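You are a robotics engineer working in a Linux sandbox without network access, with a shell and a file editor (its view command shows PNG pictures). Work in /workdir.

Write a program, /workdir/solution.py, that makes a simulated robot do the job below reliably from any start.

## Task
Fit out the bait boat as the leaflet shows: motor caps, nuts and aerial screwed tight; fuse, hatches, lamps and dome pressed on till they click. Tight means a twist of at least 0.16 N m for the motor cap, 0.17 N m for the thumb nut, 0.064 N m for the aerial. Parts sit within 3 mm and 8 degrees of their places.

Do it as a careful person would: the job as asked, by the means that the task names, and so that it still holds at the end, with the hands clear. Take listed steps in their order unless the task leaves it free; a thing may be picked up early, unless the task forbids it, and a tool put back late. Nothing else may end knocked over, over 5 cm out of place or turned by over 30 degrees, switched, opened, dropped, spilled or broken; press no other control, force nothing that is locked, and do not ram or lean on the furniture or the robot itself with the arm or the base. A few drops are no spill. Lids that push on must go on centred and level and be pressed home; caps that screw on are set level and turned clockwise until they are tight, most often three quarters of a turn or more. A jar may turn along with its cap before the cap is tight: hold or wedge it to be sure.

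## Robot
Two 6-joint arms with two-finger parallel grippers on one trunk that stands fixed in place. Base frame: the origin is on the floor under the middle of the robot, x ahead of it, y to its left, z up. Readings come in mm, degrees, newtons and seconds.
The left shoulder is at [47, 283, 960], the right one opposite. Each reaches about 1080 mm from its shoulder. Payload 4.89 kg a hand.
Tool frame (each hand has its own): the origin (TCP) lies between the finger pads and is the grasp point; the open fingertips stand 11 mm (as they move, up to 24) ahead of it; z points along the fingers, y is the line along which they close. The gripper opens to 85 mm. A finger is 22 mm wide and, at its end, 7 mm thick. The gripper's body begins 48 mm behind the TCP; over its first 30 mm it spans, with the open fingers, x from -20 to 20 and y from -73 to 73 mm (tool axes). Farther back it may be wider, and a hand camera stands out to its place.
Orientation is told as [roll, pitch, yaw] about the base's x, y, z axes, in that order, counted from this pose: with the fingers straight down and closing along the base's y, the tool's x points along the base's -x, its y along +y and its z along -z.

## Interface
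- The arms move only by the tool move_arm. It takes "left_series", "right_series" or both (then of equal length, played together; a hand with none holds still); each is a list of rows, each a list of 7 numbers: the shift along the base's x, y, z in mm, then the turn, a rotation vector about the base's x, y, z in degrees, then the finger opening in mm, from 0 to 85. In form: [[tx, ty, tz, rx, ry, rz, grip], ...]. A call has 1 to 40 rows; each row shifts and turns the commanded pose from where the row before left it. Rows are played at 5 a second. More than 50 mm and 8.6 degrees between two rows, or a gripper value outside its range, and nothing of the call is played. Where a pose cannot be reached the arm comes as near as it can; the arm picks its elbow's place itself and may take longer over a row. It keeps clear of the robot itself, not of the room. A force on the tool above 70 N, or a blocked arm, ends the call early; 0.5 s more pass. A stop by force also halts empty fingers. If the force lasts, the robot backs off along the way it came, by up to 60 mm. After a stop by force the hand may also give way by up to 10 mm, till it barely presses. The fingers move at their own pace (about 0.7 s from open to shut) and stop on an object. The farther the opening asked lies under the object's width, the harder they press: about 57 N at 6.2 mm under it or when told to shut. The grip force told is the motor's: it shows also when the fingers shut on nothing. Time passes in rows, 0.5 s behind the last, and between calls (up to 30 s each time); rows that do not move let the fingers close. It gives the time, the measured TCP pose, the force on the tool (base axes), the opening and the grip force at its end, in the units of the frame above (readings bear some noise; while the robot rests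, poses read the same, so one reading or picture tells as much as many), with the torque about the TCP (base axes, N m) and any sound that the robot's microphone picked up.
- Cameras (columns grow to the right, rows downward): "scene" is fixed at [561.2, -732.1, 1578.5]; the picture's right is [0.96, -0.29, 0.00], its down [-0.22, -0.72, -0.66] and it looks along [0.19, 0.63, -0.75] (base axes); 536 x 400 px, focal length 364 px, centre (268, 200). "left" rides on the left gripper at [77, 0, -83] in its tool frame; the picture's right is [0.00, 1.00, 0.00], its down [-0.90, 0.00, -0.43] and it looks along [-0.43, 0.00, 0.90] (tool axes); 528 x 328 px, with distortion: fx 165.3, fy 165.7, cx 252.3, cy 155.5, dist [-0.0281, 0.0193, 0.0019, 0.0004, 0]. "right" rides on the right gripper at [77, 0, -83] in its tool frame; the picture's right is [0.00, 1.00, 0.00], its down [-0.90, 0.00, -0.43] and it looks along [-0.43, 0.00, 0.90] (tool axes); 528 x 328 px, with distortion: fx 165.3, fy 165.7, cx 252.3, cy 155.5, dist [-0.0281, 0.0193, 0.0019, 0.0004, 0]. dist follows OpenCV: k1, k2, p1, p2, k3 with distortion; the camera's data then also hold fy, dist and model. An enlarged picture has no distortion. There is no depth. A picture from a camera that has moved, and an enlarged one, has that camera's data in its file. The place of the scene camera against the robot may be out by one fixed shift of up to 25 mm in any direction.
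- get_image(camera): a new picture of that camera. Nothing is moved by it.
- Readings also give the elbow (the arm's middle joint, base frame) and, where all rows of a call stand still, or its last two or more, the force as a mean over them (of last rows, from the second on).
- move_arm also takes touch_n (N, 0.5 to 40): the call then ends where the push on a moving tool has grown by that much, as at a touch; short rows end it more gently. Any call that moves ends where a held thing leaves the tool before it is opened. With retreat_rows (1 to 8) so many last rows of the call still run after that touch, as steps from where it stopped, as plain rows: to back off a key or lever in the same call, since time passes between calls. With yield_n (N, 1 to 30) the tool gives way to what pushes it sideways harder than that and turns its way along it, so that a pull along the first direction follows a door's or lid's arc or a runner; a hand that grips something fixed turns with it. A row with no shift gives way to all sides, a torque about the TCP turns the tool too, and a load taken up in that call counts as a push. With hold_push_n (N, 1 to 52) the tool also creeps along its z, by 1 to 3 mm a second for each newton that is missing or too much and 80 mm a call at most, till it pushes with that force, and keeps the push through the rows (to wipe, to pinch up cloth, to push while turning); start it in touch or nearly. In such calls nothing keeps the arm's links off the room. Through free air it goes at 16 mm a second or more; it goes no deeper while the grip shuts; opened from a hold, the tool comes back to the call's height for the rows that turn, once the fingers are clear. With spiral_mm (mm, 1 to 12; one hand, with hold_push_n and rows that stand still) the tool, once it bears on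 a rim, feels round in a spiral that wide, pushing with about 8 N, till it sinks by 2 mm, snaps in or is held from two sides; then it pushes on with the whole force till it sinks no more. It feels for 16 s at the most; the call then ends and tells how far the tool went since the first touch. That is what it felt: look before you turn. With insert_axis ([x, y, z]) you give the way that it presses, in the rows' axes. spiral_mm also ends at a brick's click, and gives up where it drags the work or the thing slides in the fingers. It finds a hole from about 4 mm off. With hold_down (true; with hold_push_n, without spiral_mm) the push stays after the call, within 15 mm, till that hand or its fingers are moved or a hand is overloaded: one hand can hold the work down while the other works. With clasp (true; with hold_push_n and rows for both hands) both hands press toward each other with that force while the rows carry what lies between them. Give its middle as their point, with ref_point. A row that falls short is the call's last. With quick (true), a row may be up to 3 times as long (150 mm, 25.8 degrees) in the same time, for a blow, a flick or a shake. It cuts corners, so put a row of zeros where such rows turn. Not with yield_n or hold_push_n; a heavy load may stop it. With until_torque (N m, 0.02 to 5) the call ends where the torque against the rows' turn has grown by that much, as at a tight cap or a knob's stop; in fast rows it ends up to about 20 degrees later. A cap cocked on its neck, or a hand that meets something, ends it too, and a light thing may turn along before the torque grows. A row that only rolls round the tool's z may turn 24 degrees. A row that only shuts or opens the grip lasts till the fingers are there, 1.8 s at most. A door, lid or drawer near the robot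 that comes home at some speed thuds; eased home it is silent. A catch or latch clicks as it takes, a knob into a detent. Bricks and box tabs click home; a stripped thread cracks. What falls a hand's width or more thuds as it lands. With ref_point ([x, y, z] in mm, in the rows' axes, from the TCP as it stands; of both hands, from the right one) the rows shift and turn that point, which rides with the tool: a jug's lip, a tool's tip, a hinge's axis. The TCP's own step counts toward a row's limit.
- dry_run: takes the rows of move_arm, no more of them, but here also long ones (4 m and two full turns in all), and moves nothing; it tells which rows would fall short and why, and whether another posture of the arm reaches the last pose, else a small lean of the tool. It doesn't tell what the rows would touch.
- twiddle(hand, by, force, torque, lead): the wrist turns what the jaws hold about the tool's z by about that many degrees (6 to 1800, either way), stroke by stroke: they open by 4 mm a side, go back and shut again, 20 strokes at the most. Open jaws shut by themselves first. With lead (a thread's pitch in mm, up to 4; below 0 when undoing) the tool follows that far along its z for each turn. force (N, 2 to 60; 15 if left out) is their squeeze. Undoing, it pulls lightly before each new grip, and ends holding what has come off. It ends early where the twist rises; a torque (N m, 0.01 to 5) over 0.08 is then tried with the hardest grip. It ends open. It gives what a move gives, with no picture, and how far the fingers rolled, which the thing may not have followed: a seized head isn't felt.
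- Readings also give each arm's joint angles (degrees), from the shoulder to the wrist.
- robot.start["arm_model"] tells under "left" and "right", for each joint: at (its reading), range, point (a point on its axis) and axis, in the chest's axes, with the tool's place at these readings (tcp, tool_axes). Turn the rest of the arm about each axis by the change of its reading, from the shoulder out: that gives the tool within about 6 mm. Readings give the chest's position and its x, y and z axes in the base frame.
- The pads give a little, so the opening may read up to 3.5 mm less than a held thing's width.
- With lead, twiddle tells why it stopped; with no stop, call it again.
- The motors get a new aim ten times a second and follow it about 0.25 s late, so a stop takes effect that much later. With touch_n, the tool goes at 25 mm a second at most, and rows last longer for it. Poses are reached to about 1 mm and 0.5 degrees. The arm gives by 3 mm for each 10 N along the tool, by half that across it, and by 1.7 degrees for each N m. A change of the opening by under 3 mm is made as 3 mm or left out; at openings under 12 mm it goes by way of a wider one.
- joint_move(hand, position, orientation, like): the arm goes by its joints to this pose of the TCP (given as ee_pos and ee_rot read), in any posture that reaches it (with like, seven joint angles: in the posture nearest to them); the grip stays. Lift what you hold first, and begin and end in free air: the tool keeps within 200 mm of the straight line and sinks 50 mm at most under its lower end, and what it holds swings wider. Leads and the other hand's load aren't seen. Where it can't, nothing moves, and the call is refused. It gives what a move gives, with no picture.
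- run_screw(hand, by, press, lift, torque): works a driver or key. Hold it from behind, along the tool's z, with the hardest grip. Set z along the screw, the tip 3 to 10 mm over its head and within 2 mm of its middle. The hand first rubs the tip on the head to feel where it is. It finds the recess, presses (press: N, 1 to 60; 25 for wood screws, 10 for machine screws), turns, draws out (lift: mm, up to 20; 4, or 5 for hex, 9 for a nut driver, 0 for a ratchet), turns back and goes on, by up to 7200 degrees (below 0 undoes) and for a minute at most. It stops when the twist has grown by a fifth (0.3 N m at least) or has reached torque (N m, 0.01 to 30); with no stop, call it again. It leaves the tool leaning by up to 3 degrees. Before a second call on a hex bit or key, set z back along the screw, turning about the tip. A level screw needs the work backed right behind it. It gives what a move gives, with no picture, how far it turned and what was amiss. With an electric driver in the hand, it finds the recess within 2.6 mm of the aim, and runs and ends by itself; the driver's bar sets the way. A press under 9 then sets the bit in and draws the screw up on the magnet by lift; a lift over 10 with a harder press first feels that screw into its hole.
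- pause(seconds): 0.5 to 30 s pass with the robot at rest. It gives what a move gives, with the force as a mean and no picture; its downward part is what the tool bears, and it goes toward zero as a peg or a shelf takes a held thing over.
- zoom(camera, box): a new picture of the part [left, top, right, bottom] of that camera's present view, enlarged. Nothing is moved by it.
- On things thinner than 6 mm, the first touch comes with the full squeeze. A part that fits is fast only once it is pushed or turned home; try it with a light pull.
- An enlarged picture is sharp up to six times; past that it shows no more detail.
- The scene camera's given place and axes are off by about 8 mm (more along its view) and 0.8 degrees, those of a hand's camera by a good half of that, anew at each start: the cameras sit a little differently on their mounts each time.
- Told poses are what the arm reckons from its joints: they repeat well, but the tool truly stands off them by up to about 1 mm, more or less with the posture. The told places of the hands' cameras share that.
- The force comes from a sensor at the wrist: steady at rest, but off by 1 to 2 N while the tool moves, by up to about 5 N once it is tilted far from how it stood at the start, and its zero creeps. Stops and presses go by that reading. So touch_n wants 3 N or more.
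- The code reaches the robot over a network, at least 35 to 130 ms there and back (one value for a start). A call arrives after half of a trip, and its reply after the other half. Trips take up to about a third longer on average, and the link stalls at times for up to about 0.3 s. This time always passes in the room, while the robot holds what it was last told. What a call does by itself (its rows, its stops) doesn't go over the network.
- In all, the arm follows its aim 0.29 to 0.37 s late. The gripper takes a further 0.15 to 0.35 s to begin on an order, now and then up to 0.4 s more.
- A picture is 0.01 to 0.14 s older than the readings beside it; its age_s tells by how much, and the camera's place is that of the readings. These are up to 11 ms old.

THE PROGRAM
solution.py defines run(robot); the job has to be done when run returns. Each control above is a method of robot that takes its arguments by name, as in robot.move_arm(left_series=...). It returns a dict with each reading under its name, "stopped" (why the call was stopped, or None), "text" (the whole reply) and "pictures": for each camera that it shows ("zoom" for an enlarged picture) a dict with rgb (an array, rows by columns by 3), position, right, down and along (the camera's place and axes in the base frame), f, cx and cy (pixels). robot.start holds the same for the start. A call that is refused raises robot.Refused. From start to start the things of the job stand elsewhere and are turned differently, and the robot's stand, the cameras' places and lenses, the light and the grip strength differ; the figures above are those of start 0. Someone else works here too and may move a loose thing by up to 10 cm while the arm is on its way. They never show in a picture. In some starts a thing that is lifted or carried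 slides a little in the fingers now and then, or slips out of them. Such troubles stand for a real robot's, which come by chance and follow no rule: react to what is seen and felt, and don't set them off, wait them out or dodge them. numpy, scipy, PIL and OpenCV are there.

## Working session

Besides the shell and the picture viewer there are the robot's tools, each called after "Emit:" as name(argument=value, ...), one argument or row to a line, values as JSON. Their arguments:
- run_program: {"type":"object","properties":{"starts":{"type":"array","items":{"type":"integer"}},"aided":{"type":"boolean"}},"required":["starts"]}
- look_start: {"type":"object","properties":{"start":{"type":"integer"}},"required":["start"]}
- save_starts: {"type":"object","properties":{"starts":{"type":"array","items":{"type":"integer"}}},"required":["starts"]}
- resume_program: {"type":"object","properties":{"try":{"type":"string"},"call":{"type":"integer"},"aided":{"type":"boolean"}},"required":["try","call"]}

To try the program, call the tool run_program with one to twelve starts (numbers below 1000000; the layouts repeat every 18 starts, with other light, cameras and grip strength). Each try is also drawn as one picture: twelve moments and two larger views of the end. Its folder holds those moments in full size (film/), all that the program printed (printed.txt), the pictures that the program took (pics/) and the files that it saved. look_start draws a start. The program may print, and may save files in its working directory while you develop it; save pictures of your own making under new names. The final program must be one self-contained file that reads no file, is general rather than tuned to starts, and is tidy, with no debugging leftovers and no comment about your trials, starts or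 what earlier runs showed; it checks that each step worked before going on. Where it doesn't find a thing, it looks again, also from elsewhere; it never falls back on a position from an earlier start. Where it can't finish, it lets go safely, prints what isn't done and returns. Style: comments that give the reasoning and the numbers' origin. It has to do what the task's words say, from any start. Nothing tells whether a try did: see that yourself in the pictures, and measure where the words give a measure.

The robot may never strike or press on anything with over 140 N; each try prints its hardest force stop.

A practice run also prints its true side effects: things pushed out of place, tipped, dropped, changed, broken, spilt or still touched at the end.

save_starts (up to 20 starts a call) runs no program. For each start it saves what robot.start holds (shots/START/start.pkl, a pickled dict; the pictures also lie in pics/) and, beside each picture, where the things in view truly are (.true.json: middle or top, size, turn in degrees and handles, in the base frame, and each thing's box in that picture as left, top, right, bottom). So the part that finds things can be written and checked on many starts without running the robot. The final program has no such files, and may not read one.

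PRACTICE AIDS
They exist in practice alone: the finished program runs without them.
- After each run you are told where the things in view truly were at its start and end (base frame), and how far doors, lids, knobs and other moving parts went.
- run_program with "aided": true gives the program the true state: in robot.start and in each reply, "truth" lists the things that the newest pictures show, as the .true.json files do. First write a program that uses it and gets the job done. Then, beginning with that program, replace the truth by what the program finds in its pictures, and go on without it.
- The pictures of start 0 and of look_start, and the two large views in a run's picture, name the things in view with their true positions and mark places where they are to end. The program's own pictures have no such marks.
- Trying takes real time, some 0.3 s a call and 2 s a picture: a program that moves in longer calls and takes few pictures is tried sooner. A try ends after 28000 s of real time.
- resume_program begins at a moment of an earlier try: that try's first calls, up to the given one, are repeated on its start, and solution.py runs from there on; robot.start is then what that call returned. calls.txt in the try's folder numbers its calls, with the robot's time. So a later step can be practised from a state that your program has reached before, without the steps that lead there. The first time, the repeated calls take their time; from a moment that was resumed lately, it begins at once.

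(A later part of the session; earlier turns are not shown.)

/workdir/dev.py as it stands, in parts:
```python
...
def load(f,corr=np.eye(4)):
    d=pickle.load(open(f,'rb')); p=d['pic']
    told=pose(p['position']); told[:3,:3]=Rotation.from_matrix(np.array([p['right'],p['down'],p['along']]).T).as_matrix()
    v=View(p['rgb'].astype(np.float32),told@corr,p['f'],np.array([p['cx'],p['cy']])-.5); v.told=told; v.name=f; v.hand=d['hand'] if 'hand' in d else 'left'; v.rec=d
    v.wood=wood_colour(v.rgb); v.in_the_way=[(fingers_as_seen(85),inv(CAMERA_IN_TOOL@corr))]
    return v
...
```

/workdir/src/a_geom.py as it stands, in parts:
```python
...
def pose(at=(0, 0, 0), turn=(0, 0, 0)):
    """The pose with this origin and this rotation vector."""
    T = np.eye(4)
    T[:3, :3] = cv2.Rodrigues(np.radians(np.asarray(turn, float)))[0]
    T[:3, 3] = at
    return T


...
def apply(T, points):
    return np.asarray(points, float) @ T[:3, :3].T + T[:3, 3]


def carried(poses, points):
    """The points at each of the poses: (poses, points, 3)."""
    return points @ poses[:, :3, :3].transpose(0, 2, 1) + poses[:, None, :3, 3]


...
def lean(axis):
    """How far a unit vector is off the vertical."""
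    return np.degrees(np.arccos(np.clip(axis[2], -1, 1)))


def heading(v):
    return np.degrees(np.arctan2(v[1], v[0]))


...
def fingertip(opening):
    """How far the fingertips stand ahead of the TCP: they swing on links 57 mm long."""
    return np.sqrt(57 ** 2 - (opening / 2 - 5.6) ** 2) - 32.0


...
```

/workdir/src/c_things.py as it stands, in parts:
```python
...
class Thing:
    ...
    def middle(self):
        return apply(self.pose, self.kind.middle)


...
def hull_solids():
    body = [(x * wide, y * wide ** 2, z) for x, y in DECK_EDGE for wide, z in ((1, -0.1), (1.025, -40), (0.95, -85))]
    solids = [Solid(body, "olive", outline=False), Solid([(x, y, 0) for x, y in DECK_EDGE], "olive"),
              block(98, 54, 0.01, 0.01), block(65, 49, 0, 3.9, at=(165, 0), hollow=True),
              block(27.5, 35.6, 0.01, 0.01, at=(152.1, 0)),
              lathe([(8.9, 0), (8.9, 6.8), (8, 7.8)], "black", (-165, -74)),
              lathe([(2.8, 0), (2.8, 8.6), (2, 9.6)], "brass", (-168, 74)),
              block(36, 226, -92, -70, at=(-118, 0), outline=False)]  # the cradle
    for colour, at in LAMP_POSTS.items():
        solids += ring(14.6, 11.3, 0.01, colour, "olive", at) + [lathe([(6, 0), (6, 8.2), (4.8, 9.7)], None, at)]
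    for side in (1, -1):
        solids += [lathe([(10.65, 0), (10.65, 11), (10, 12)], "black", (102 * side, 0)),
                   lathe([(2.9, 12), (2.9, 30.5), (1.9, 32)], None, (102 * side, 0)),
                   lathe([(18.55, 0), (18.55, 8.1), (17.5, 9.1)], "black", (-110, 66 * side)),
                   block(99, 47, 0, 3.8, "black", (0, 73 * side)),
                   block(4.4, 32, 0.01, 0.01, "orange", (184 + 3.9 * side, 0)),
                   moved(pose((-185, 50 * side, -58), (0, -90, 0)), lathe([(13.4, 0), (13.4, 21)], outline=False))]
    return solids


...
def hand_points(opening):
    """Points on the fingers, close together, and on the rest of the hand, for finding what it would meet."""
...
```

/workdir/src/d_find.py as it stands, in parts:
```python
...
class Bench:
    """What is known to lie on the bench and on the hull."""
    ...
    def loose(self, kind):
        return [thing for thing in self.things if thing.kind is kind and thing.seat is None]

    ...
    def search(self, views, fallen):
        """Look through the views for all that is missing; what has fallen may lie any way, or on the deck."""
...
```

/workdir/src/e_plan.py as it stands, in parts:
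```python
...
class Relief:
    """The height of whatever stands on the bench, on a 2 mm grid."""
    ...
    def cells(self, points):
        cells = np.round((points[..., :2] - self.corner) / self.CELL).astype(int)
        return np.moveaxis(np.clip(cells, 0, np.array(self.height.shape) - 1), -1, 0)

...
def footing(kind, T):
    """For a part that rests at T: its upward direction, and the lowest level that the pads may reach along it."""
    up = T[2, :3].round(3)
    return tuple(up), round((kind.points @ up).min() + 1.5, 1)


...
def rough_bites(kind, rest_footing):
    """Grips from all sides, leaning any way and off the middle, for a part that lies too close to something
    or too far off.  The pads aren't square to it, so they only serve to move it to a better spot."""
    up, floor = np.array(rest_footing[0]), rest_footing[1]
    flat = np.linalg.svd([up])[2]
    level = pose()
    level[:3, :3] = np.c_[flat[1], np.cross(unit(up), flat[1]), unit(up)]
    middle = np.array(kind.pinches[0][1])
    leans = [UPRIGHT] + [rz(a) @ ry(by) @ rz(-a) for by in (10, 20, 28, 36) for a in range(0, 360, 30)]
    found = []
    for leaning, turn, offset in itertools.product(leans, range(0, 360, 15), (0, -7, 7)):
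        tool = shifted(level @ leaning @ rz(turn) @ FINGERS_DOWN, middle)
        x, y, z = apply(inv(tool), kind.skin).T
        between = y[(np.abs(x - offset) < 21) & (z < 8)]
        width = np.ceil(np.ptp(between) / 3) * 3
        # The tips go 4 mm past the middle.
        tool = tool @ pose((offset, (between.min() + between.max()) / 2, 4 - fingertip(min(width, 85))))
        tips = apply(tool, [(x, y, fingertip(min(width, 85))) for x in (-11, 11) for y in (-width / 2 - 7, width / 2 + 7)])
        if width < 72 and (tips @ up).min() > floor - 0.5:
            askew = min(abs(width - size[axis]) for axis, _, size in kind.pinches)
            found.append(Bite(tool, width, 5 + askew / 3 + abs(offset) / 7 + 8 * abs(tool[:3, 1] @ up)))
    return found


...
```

View /workdir/runs/003_start1/leaf.png

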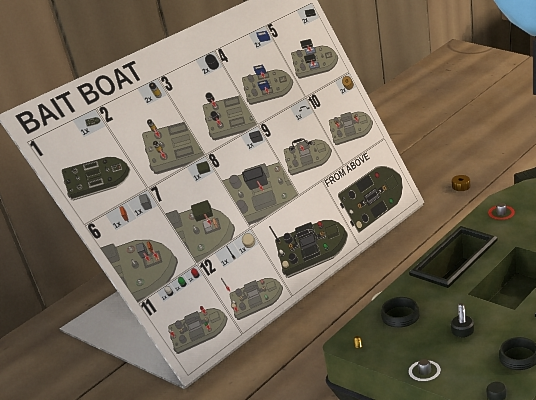

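```bash
cd /workdir && cat runs/008_start1/log.txt | cut -c1-220 | head -90; cat ex.py | head -120
```

```text
 [ 480 -420 1100] right [480.2, -419.4, 1100.1] [0.1, -0.2, 0.0] F [-0.3, -0.4, -0.7] T [0.05, -0.01, 0.01] w 85.2 0.0 | None 1.8
over motor [720.8 269.6 940. ] left [720.3, 269.9, 939.7] [-0.1, 0.1, 0.0] F [-0.4, -0.4, -0.2] T [0.04, -0.06, 0.01] w 44.4 0.1 | None 3.8
 [720.8 269.6 822.8] left [721.1, 269.3, 823.1] [0.0, 0.0, 0.0] F [-0.2, -0.3, -0.1] T [0.04, -0.02, 0.0] w 44.4 0.1 | None 5.2
 [720.8 269.6 807.8] left [720.5, 269.9, 807.3] [-0.1, 0.0, 0.0] F [-0.1, -0.5, -0.2] T [0.08, -0.01, 0.01] w 44.4 0.0 | None 6.4
grip left [720.4, 269.8, 807.4] [-0.1, 0.0, 0.0] F [0.2, -0.4, -0.3] T [0.07, 0.02, 0.02] w 28.1 63.8 | None 8.0
lift [720.8 269.6 940. ] left [720.4, 270.2, 939.9] [-0.1, 0.0, 0.0] F [-0.6, -0.4, -1.7] T [0.07, -0.07, -0.02] w 28.1 63.1 | None 9.4
over seat [648.4  84.3 940. ] left [648.9, 83.7, 939.5] [0.2, -0.1, 0.1] F [0.3, 0.3, -1.3] T [-0.04, 0.06, -0.01] w 28.1 63.7 | None 11.4
 [648.4  84.3 914.8] left [648.6, 84.5, 915.3] [0.1, -0.1, 0.0] F [0.7, -0.3, -0.9] T [0.04, 0.11, 0.01] w 28.1 63.5 | None 12.4
touch [648.4  84.3 863.8] left [648.6, 84.2, 869.3] [0.1, -0.1, 0.0] F [0.2, -0.3, 0.7] T [0.07, -0.01, 0.03] w 28.1 63.8 | stopped in row 11 (left hand): the force on the tool changed by as much as was asked; the comman
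    >> stopped in row 11 (left hand): the force on the tool changed by as much as was asked; the commanded pose now lies on the row's line, as far along as the tool got
grip left [648.7, 84.2, 869.3] [0.0, 0.1, 0.1] F [0.1, -0.3, -0.1] T [0.05, 0.01, 0.02] w 40.4 0.0 | None 17.2
 [648.7  84.2 940. ] left [648.5, 84.1, 939.6] [0.0, 0.1, 0.1] F [-0.1, -0.7, -0.3] T [0.09, -0.01, -0.02] w 40.4 0.1 | None 18.4
over cap [538.2 259.4 940. ] left [537.7, 259.4, 940.4] [-0.2, 0.0, 0.1] F [-0.2, -0.4, -0.4] T [0.07, -0.04, 0.0] w 62.4 0.2 | None 20.4
 [538.2 259.4 787.7] left [538.3, 259.7, 788.3] [0.0, 0.1, 0.0] F [0.1, -0.1, -0.3] T [0.01, 0.03, 0.01] w 62.4 0.1 | None 22.0
 [538.2 259.4 772.7] left [537.9, 259.5, 772.3] [0.2, -0.1, -0.4] F [0.0, -0.6, -0.1] T [0.07, 0.0, 0.01] w 62.4 0.1 | None 23.2
grip left [537.9, 259.6, 772.2] [0.1, 0.0, -0.3] F [0.2, -0.3, 0.3] T [0.02, 0.04, 0.01] w 0.0 50.8 | None 25.0
lift [538.2 259.4 940. ] left [538.7, 258.8, 940.3] [0.1, -0.2, 0.1] F [0.0, 0.3, -0.8] T [-0.05, -0.01, -0.02] w 0.0 51.4 | None 26.8
over seat [648.4  84.3 940. ] left [648.1, 85.2, 940.1] [0.1, -0.2, 0.2] F [-0.2, -0.3, -0.2] T [0.02, -0.01, -0.01] w 0.0 51.3 | None 29.8
 [648.4  84.3 889.7] left [648.4, 84.3, 889.3] [-0.1, 0.3, -0.3] F [0.3, -0.1, -0.1] T [0.01, 0.04, 0.01] w 0.0 50.8 | None 31.0
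touch [648.4  84.3 858.7] left [648.8, 84.4, 880.6] [-0.1, 0.3, -0.3] F [0.3, -0.4, 0.5] T [0.07, 0.05, 0.03] w 0.0 51.0 | stopped in row 5 (left hand): the force on the tool changed by as much as was asked; the commande
    >> stopped in row 5 (left hand): the force on the tool changed by as much as was asked; the commanded pose now lies on the row's line, as far along as the tool got
twiddle {'by': 720, 'force': 20, 'torque': 0.22, 'lead': 3} left [648.7, 84.4, 880.6] [-0.1, 0.3, -0.3] F [0.0, -0.5, 0.0] T [0.06, 0.03, 0.02] w 0.0 51.4 | the jaws are shut, and hold nothing 35.1
    >> fingers rolled: 0.0
    >> strokes: 0
    >> stopped: the jaws are shut, and hold nothing
twiddle {'by': 720, 'force': 20, 'torque': 0.22, 'lead': 3} left [648.7, 84.4, 880.6] [-0.1, 0.3, -0.3] F [0.1, -0.4, -0.1] T [0.05, 0.03, 0.02] w 0.0 51.2 | the jaws are shut, and hold nothing 37.4
    >> fingers rolled: 0.0
    >> strokes: 0
    >> stopped: the jaws are shut, and hold nothing
grip left [648.3, 83.2, 880.4] [-0.1, 0.3, -0.3] F [0.3, 0.1, -0.6] T [-0.02, 0.05, 0.01] w 60.0 0.1 | None 40.1
 [648.3  83.2 940. ] left [648.4, 83.3, 939.8] [-0.1, 0.2, -0.3] F [0.1, -0.3, -0.2] T [0.05, 0.01, 0.01] w 60.0 0.1 | None 41.3
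over bat [649. 253. 940.] left [649.1, 252.5, 939.8] [0.3, -0.2, -92.6] F [0.0, -0.8, -0.8] T [0.13, -0.01, -0.01] w 50.0 0.1 | None 44.6
 [649.  253.  819.2] left [649.3, 253.4, 820.0] [-0.3, 0.0, -93.1] F [0.3, 0.1, -0.2] T [-0.01, 0.05, 0.03] w 50.0 0.0 | None 46.0
 [649.  253.  804.2] left [648.9, 253.4, 803.3] [0.0, 0.3, -93.1] F [-0.5, -0.3, 0.1] T [0.04, -0.06, 0.01] w 50.0 0.1 | None 47.2
grip left [649.2, 252.9, 803.3] [0.0, 0.3, -93.1] F [-0.3, -0.3, 0.1] T [0.09, -0.02, 0.02] w 34.0 61.9 | None 49.5
lift [649. 253. 940.] left [648.5, 252.7, 939.7] [0.1, -0.1, -93.1] F [-0.1, -0.3, -2.9] T [0.05, 0.01, 0.0] w 34.0 62.6 | None 50.9
over seat [641.4 -25.7 940. ] left [641.8, -24.7, 940.7] [-0.3, -0.2, -89.9] F [0.1, -0.1, -2.8] T [0.01, 0.03, 0.0] w 34.0 61.8 | None 54.0
 [641.4 -25.7 911.2] left [642.0, -26.3, 910.5] [0.2, 0.1, -89.9] F [0.1, -0.2, -2.3] T [0.03, 0.01, 0.01] w 34.0 61.6 | None 56.0
touch [641.4 -25.7 860.2] left [640.8, -25.8, 863.1] [0.0, 0.2, -90.0] F [1.9, -1.9, 2.6] T [0.15, -0.08, 0.02] w 34.0 61.7 | None 59.2
grip left [640.8, -25.7, 863.1] [0.0, 0.2, -90.0] F [0.4, -0.2, -0.4] T [0.03, 0.09, 0.02] w 46.0 0.1 | None 61.0
 [640.8 -25.7 940. ] left [639.8, -25.4, 937.2] [0.1, 0.2, -90.0] F [0.2, 0.0, -0.5] T [0.0, 0.03, -0.01] w 46.0 0.1 | None 62.2
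over hatch [904.1 287.4 900. ] left [904.6, 287.6, 900.6] [-0.2, 0.0, -103.1] F [0.5, -0.4, -0.9] T [0.07, 0.06, 0.02] w 70.0 0.0 | None 65.1
 [904.1 287.4 783.2] left [904.0, 287.7, 782.7] [0.1, -0.3, -103.0] F [0.3, -0.4, -0.5] T [0.04, 0.05, 0.0] w 70.0 0.0 | None 66.5
 [904.1 287.4 768.2] left [904.3, 287.4, 768.1] [-0.2, 0.1, -103.5] F [0.6, -0.2, -0.1] T [0.03, 0.09, 0.02] w 70.4 0.0 | None 67.7
grip left [904.3, 287.4, 768.3] [-0.2, 0.1, -103.5] F [0.5, -0.2, -0.4] T [0.02, 0.07, 0.02] w 54.0 62.4 | None 70.0
lift [904.1 287.4 900. ] left [903.8, 286.9, 900.0] [-0.1, 0.1, -103.0] F [-0.3, 0.0, -0.6] T [0.01, -0.03, -0.01] w 54.0 62.1 | None 71.3
over seat [641.4 -25.7 900. ] left [641.3, -25.2, 900.5] [0.2, 0.0, -90.2] F [-0.3, -0.5, -0.6] T [0.07, -0.01, 0.0] w 54.0 62.1 | None 74.2
 [641.4 -25.7 890.2] left [641.4, -25.1, 890.1] [0.1, -0.1, -89.7] F [0.6, 0.0, -0.4] T [-0.01, 0.1, 0.03] w 54.0 62.3 | None 75.2
touch [641.4 -25.7 854.2] left [641.9, -25.8, 861.7] [0.0, 0.0, -90.2] F [0.8, 0.0, 0.4] T [0.01, 0.14, 0.02] w 54.0 62.0 | stopped in row 8 (left hand): the force on the tool changed by as much as was asked; the command
    >> stopped in row 8 (left hand): the force on the tool changed by as much as was asked; the commanded pose now lies on the row's line, as far along as the tool got
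push 15 {} left [642.1, -25.9, 861.3] [-0.1, 0.1, -90.2] F [-1.4, 2.1, 15.8] T [0.09, 0.35, 0.02] w 54.0 62.4 | None 80.6
push 25 {} left [642.0, -25.6, 860.4] [-0.1, 0.1, -90.1] F [-2.6, 3.5, 24.3] T [0.27, 0.41, 0.01] w 54.0 62.0 | None 83.4
    >> heard: snap
push 35 {} left [642.1, -25.6, 860.3] [0.0, 0.1, -90.1] F [-4.9, 5.3, 35.8] T [0.27, 0.45, 0.02] w 54.0 62.9 | None 86.2
push 48 {} left [642.0, -25.7, 860.0] [0.4, 0.0, -90.0] F [-8.9, 7.7, 47.5] T [0.3, 0.38, 0.09] w 54.0 62.9 | None 89.0
grip left [642.0, -25.7, 860.1] [0.4, 0.0, -90.0] F [-0.1, -0.3, -0.5] T [0.04, -0.01, 0.0] w 65.6 0.0 | None 91.2
 [642.  -25.7 940. ] left [641.1, -26.4, 916.2] [0.1, 0.0, -90.0] F [0.4, -0.4, -0.4] T [0.05, 0.07, -0.02] w 65.6 0.1 | None 92.4
import numpy as np, json, time, pickle, os, sys
from PIL import Image
from kin import *
CAM_P=np.array([77,0,-83.]); c,s_=np.cos(np.radians(25.5)),np.sin(np.radians(25.5))
CAM_R=np.array([[0,1,0],[-c,0,-s_],[-s_,0,c]]).T
def log(*a):
    with open('log.txt','a') as f: print(*a,file=f)
class Ex:
    def __init__(s,robot):
        s.r=robot; s.last=robot.start; s.grip={h:min(85,robot.start[h+'_grip_width']) for h in('left','right')}
        for h in s.grip:
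            if robot.start[h+'_grasp_force']>8: s.grip[h]=0
    def pose(s,h): return np.array(s.last[h+'_ee_pos']),rot_of(s.last[h+'_ee_rot'])
    def show(s,h,tag=''):
        L=s.last
        log(tag,h,L[h+'_ee_pos'],L[h+'_ee_rot'],'F',L[h+'_force'],'T',L[h+'_torque'],'w',L[h+'_grip_width'],L[h+'_grasp_force'],'|',L['stopped'],L['time'])
        for ln in L['text'].split('\n'):
            if not ln.startswith(('time','left_','right_','chest','left joints','right joints')): log('    >>',ln)
    def go(s,h,p,R=None,grip=None,step=48,tag='',**kw):
        p0,Rr=s.pose(h)
        if R is None: R=Rr
        if np.shape(R)==(3,): R=rot_of(R)
        if grip is not None: s.grip[h]=grip
        d=np.array(p)-p0; w=np.degrees(Rot.from_matrix(R@Rr.T).as_rotvec())
        n=int(max(1,np.ceil(np.linalg.norm(d)/step),np.ceil(np.linalg.norm(w)/8.5)))
        rows=[[float(x) for x in [*(d/n),*(w/n),s.grip[h]]]]*n
        t=time.time()
        for k in range(0,n,40):
            s.last=s.r.move_arm(**{h+'_series':rows[k:k+40]},**kw)
        s.show(h,f'{tag} {np.round(p,1)}')
        return s.last
    def by(s,h,d,**kw): return s.go(h,s.pose(h)[0]+d,**kw)
    def zoom(s,cam,box,name):
        r=s.r.zoom(camera=cam,box=[int(b) for b in box])
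        p=r['pictures']['zoom']
        Image.fromarray(p['rgb']).save(name+'.png')
        pickle.dump(dict(pic=p,hand=cam,pose=s.pose(cam) if cam!='scene' else None,truth=r.get('truth')),open(name+'.pkl','wb'))
        return p
    def shot(s,h,target,size,name):
        if h=='scene':
            P=s.r.start['pictures']['scene'] if not hasattr(s,'sc') else s.sc
            q=np.array([P['right'],P['down'],P['along']])@(np.array(target)-P['position'])
            u=P['cx']+P['f']*q[0]/q[2]; v=P['cy']+P['f']*q[1]/q[2]; w=max(45,P['f']*size/q[2]/2); hh=w*400/536
            return s.zoom(h,[max(0,u-w),max(0,v-hh),min(536,u+w),min(400,v+hh)],name)
        p,R=s.pose(h)
        q=CAM_R.T@(R.T@(np.array(target)-p)-CAM_P)
        u=252+165*q[0]/q[2]; v=155+165*q[1]/q[2]; w=max(44,165*size/q[2]/2); hh=w*328/528
        return s.zoom(h,[max(0,u-w),max(0,v-hh),min(528,u+w),min(328,v+hh)],name)
    def view(s,h,target,dist,az,off,size,name,up=8):
        R=rv([0,0,az])@rv([0,25.5-off,0])@R0
        d=R@CAM_R@np.array([0,-np.sin(np.radians(up)),np.cos(np.radians(up))])
        p=np.array(target)-dist*d-R@CAM_P
        if ik(h,p,R) is None: print('unreachable',name); return
        s.go(h,p,R,tag=name)
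        return s.shot(h,target,size,name)

def tip(w): return 11.4+np.sqrt(57**2-(w/2-5.6)**2)-43.4
def hull(X,Y,z=0): return np.array([714.4+Y,-25.7-X,832.4+z])
def yawR(a,t=0): return rv([0,0,a])@rv([0,t,0])@R0
def setgrip(e,h,w):
    e.grip[h]=w; e.last=e.r.move_arm(**{h+'_series':[[0,0,0,0,0,0,w]]}); e.show(h,'grip')
def inhand(e,h,name,size=110):
    p,R=e.pose(h); e.shot(h,p+R[:,2]*20,size,name)
def pick(e,h,p,R,w,name,opening=None,squeeze=0,high=940):
    p=np.array(p,float)
    e.go(h,[p[0],p[1],high],R,grip=opening or min(85,w+16),tag='over '+name)
    e.go(h,p+[0,0,15],R); e.go(h,p,R,step=10)
    setgrip(e,h,squeeze)
    e.go(h,[p[0],p[1],high],R,tag='lift'); inhand(e,h,name+'_held')
def lower(e,h,p,R,name,above=25,beyond=6,touch=8,high=940):
    p=np.array(p,float)
    e.go(h,[p[0],p[1],max(high,p[2]+above)],R,tag='over seat'); e.go(h,p+[0,0,above],R); inhand(e,h,name+'_hover')
    e.go(h,p-[0,0,beyond],R,step=5,touch_n=touch,tag='touch')
def push(e,h,n,rows=10,**kw):
    e.last=e.r.move_arm(**{h+'_series':[[0,0,0,0,0,0,e.grip[h]]]*rows},hold_push_n=n,**kw); e.show(h,f'push {n} {kw}')
def leave(e,h,w,name,target,high=940):
    setgrip(e,h,w); p,R=e.pose(h); e.go(h,[p[0],p[1],max(high,p[2]+50)],R); e.shot(h,target,150,name+'_done')
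```

```bash
cd /workdir && df -h . | tail -1 && sed -i 's/((1, -0.1), (1.025, -40), (0.95, -85))/((1, -0.1), (1.006, -40), (0.95, -85))/' src/c_things.py && timeout 500 python3 t15.py found10.pkl 26 20
```

```text
/dev/vda        252G  1.9G   80G   3% /
   thumb nut [646.92 -43.05 746.5 ] [-117.8   -17.37] 90
      left [(-71, 60, 281, -71, 17, 6), (-71, 60, 281, -71, 17, 6), (-71, 60, 281, -71, -20, 6), (-71, 60, 281, -71, -20, 6), (-75, 45, 287, -74, 15, 77)]
      right [(-71, 60, 340, -71, 17, 3), (-71, 60, 340, -71, 17, 3), (-71, 60, 340, -71, -20, 3), (-71, 60, 340, -71, -20, 3), (-75, 45, 346, -74, 15, 74)]
26 [765. -26.] 31 fuse:l0/0(16)>l45/45(13) receiver:~r0/0(11)>r0/0(0) thumb nut:NONE white lamp:r15/15(16)>l45/45(11) green lamp:r0/0(14)>r45/45(11) red lamp:r0/0(14)>r45/45(11) aerial:r15/15(5)
20 [716. -25.] 5 thumb nut:r15/15(6) white lamp:r15/15(16)>l45/45(11) aerial:r15/15(4)
```

```bash
cd /workdir && cat > t16.py <<'EOF'
exec(open('dev.py').read())
found=pickle.load(open('found10.pkl','rb'))
K={k.name:k for k in KIT+[HULL,LEAFLET]}
st=26
B=Bench(found[st][0][1]); B.things+=[Thing(K[n],T) for n,T in found[st][1:]]
B.search([],False)
t=min(B.loose(NUT),key=lambda t:np.linalg.norm(t.middle[:2]-[647,-43]))
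for u in B.things:
    if np.linalg.norm(u.middle-t.middle)<150: print(u.kind.name,u.middle-t.middle)
R=Relief(B,t)
rb=rough_bites(NUT,footing(NUT,t.pose)); print(len(rb))
L=[]
for b in rb:
    T=(t.pose@b.tool)[None]; f,r=hand_points(round(b.width+9))
    L.append((round(float(R.gap(carried(T,f),R.near)[0]),1),round(float(R.gap(carried(T,r),R.mid)[0]),1),round(lean(-T[0,:3,2])),b.width,(T[0,:3,3]-t.middle).round(1).tolist(),round(heading(T[0,:3,1]))))
for l in sorted(L,key=lambda l:-min(l[0],l[1]))[:10]: print(l)
i,j=R.cells(t.middle); print(R.height[i-3:i+12,j].round(), R.near[i-3:i+12,j].round())
EOF
python3 t16.py
```

```text
hull [117.79  -0.86  56.5 ]
handle [-86.87  84.38  32.  ]
motor [-39.71  70.67  22.05]
motor [ -32.56 -135.64   22.04]
thumb nut [0. 0. 0.]
72
(-47.6, -30.8, 0, np.float64(27.0), [-7.0, 0.0, 20.4], -90)
(-47.6, -30.8, 0, np.float64(27.0), [-7.0, 0.0, 20.4], 90)
(-57.9, -30.8, 0, np.float64(27.0), [-6.8, 1.8, 20.4], -105)
(-57.9, -34.7, 0, np.float64(27.0), [-6.8, 1.8, 20.4], 75)
(-58.9, -30.8, 0, np.float64(27.0), [-6.8, -1.8, 20.4], -75)
(-58.9, -34.7, 0, np.float64(27.0), [-6.8, -1.8, 20.4], 105)
(-89.6, -35.5, 0, np.float64(27.0), [-4.9, 5.0, 20.4], -135)
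(-89.6, -35.5, 0, np.float64(27.0), [-6.0, 3.6, 20.4], -120)
(-89.6, -34.7, 0, np.float64(27.0), [0.0, 0.0, 20.4], -105)
(-89.6, -32.7, 0, np.float64(27.0), [0.0, 0.0, 20.4], -90)
[741. 741. 741. 741. 741. 741. 741. 741. 741. 802. 833. 833. 833. 833. 833.] [741. 741. 741. 741. 741. 741. 741. 741. 802. 833. 833. 833. 833. 833. 837.]
```

```bash
cd /workdir && python3 - <<'EOF'
s=open('src/e_plan.py').read()
old=s[s.index("        # The tips go 4 mm past the middle."):s.index("            askew = min(")]
new='''        # The tips go 4 mm past the middle; where the floor forbids that, they must at least come level with it.
        tool = tool @ pose((offset, (between.min() + between.max()) / 2, 4 - fingertip(min(width, 85))))
        tips = apply(tool, [(x, y, fingertip(min(width, 85))) for x in (-11, 11) for y in (-width / 2 - 7, width / 2 + 7)])
        short = max(floor - 0.5 - (tips @ up).min(), 0) / -(tool[:3, 2] @ up)
        if width < 72 and short < 4.5:
            tool = tool @ pose((0, 0, -short))
'''
s=s.replace(old,new).replace("5 + askew / 3 + abs(offset) / 7 + 8 * abs(tool[:3, 1] @ up)))","5 + askew / 3 + abs(offset) / 7 + short / 2 + 8 * abs(tool[:3, 1] @ up)))")
open('src/e_plan.py','w').write(s)
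EOF
python3 t16.py | tail -12; timeout 500 python3 t15.py found10.pkl 26
```

```text
1176
(1.8, 9.5, 10, np.float64(27.0), [-10.9, 0.0, 21.5], -90)
(1.8, 17.2, 10, np.float64(27.0), [-10.9, 0.0, 21.5], 90)
(1.4, 6.2, 10, np.float64(27.0), [-10.6, 2.1, 23.0], -91)
(1.4, 13.5, 10, np.float64(27.0), [-10.6, 2.1, 23.0], 89)
(1.4, 22.9, 10, np.float64(27.0), [-10.6, -2.1, 23.0], -90)
(1.4, 21.6, 10, np.float64(27.0), [-10.6, -2.1, 23.0], 90)
(-15.9, 4.0, 10, np.float64(27.0), [-9.1, 3.7, 23.6], -91)
(-15.9, 1.4, 10, np.float64(27.0), [-9.1, 3.7, 23.6], 89)
(-17.7, 3.7, 10, np.float64(27.0), [-9.1, -3.6, 23.6], -90)
(-17.7, -0.3, 10, np.float64(27.0), [-9.1, -3.6, 23.6], 90)
[741. 741. 741. 741. 741. 741. 741. 741. 741. 802. 833. 833. 833. 833. 833.] [741. 741. 741. 741. 741. 741. 741. 741. 802. 833. 833. 833. 833. 833. 837.]
26 [765. -26.] 28 fuse:l0/0(16)>l45/45(13) receiver:~r0/0(11)>r0/0(0) thumb nut:~r10/10(15)>r0/0(2) white lamp:r15/15(16)>l45/45(11) green lamp:r0/0(14)>r45/45(11) red lamp:r0/0(14)>r45/45(11) aerial:r15/15(5)
```

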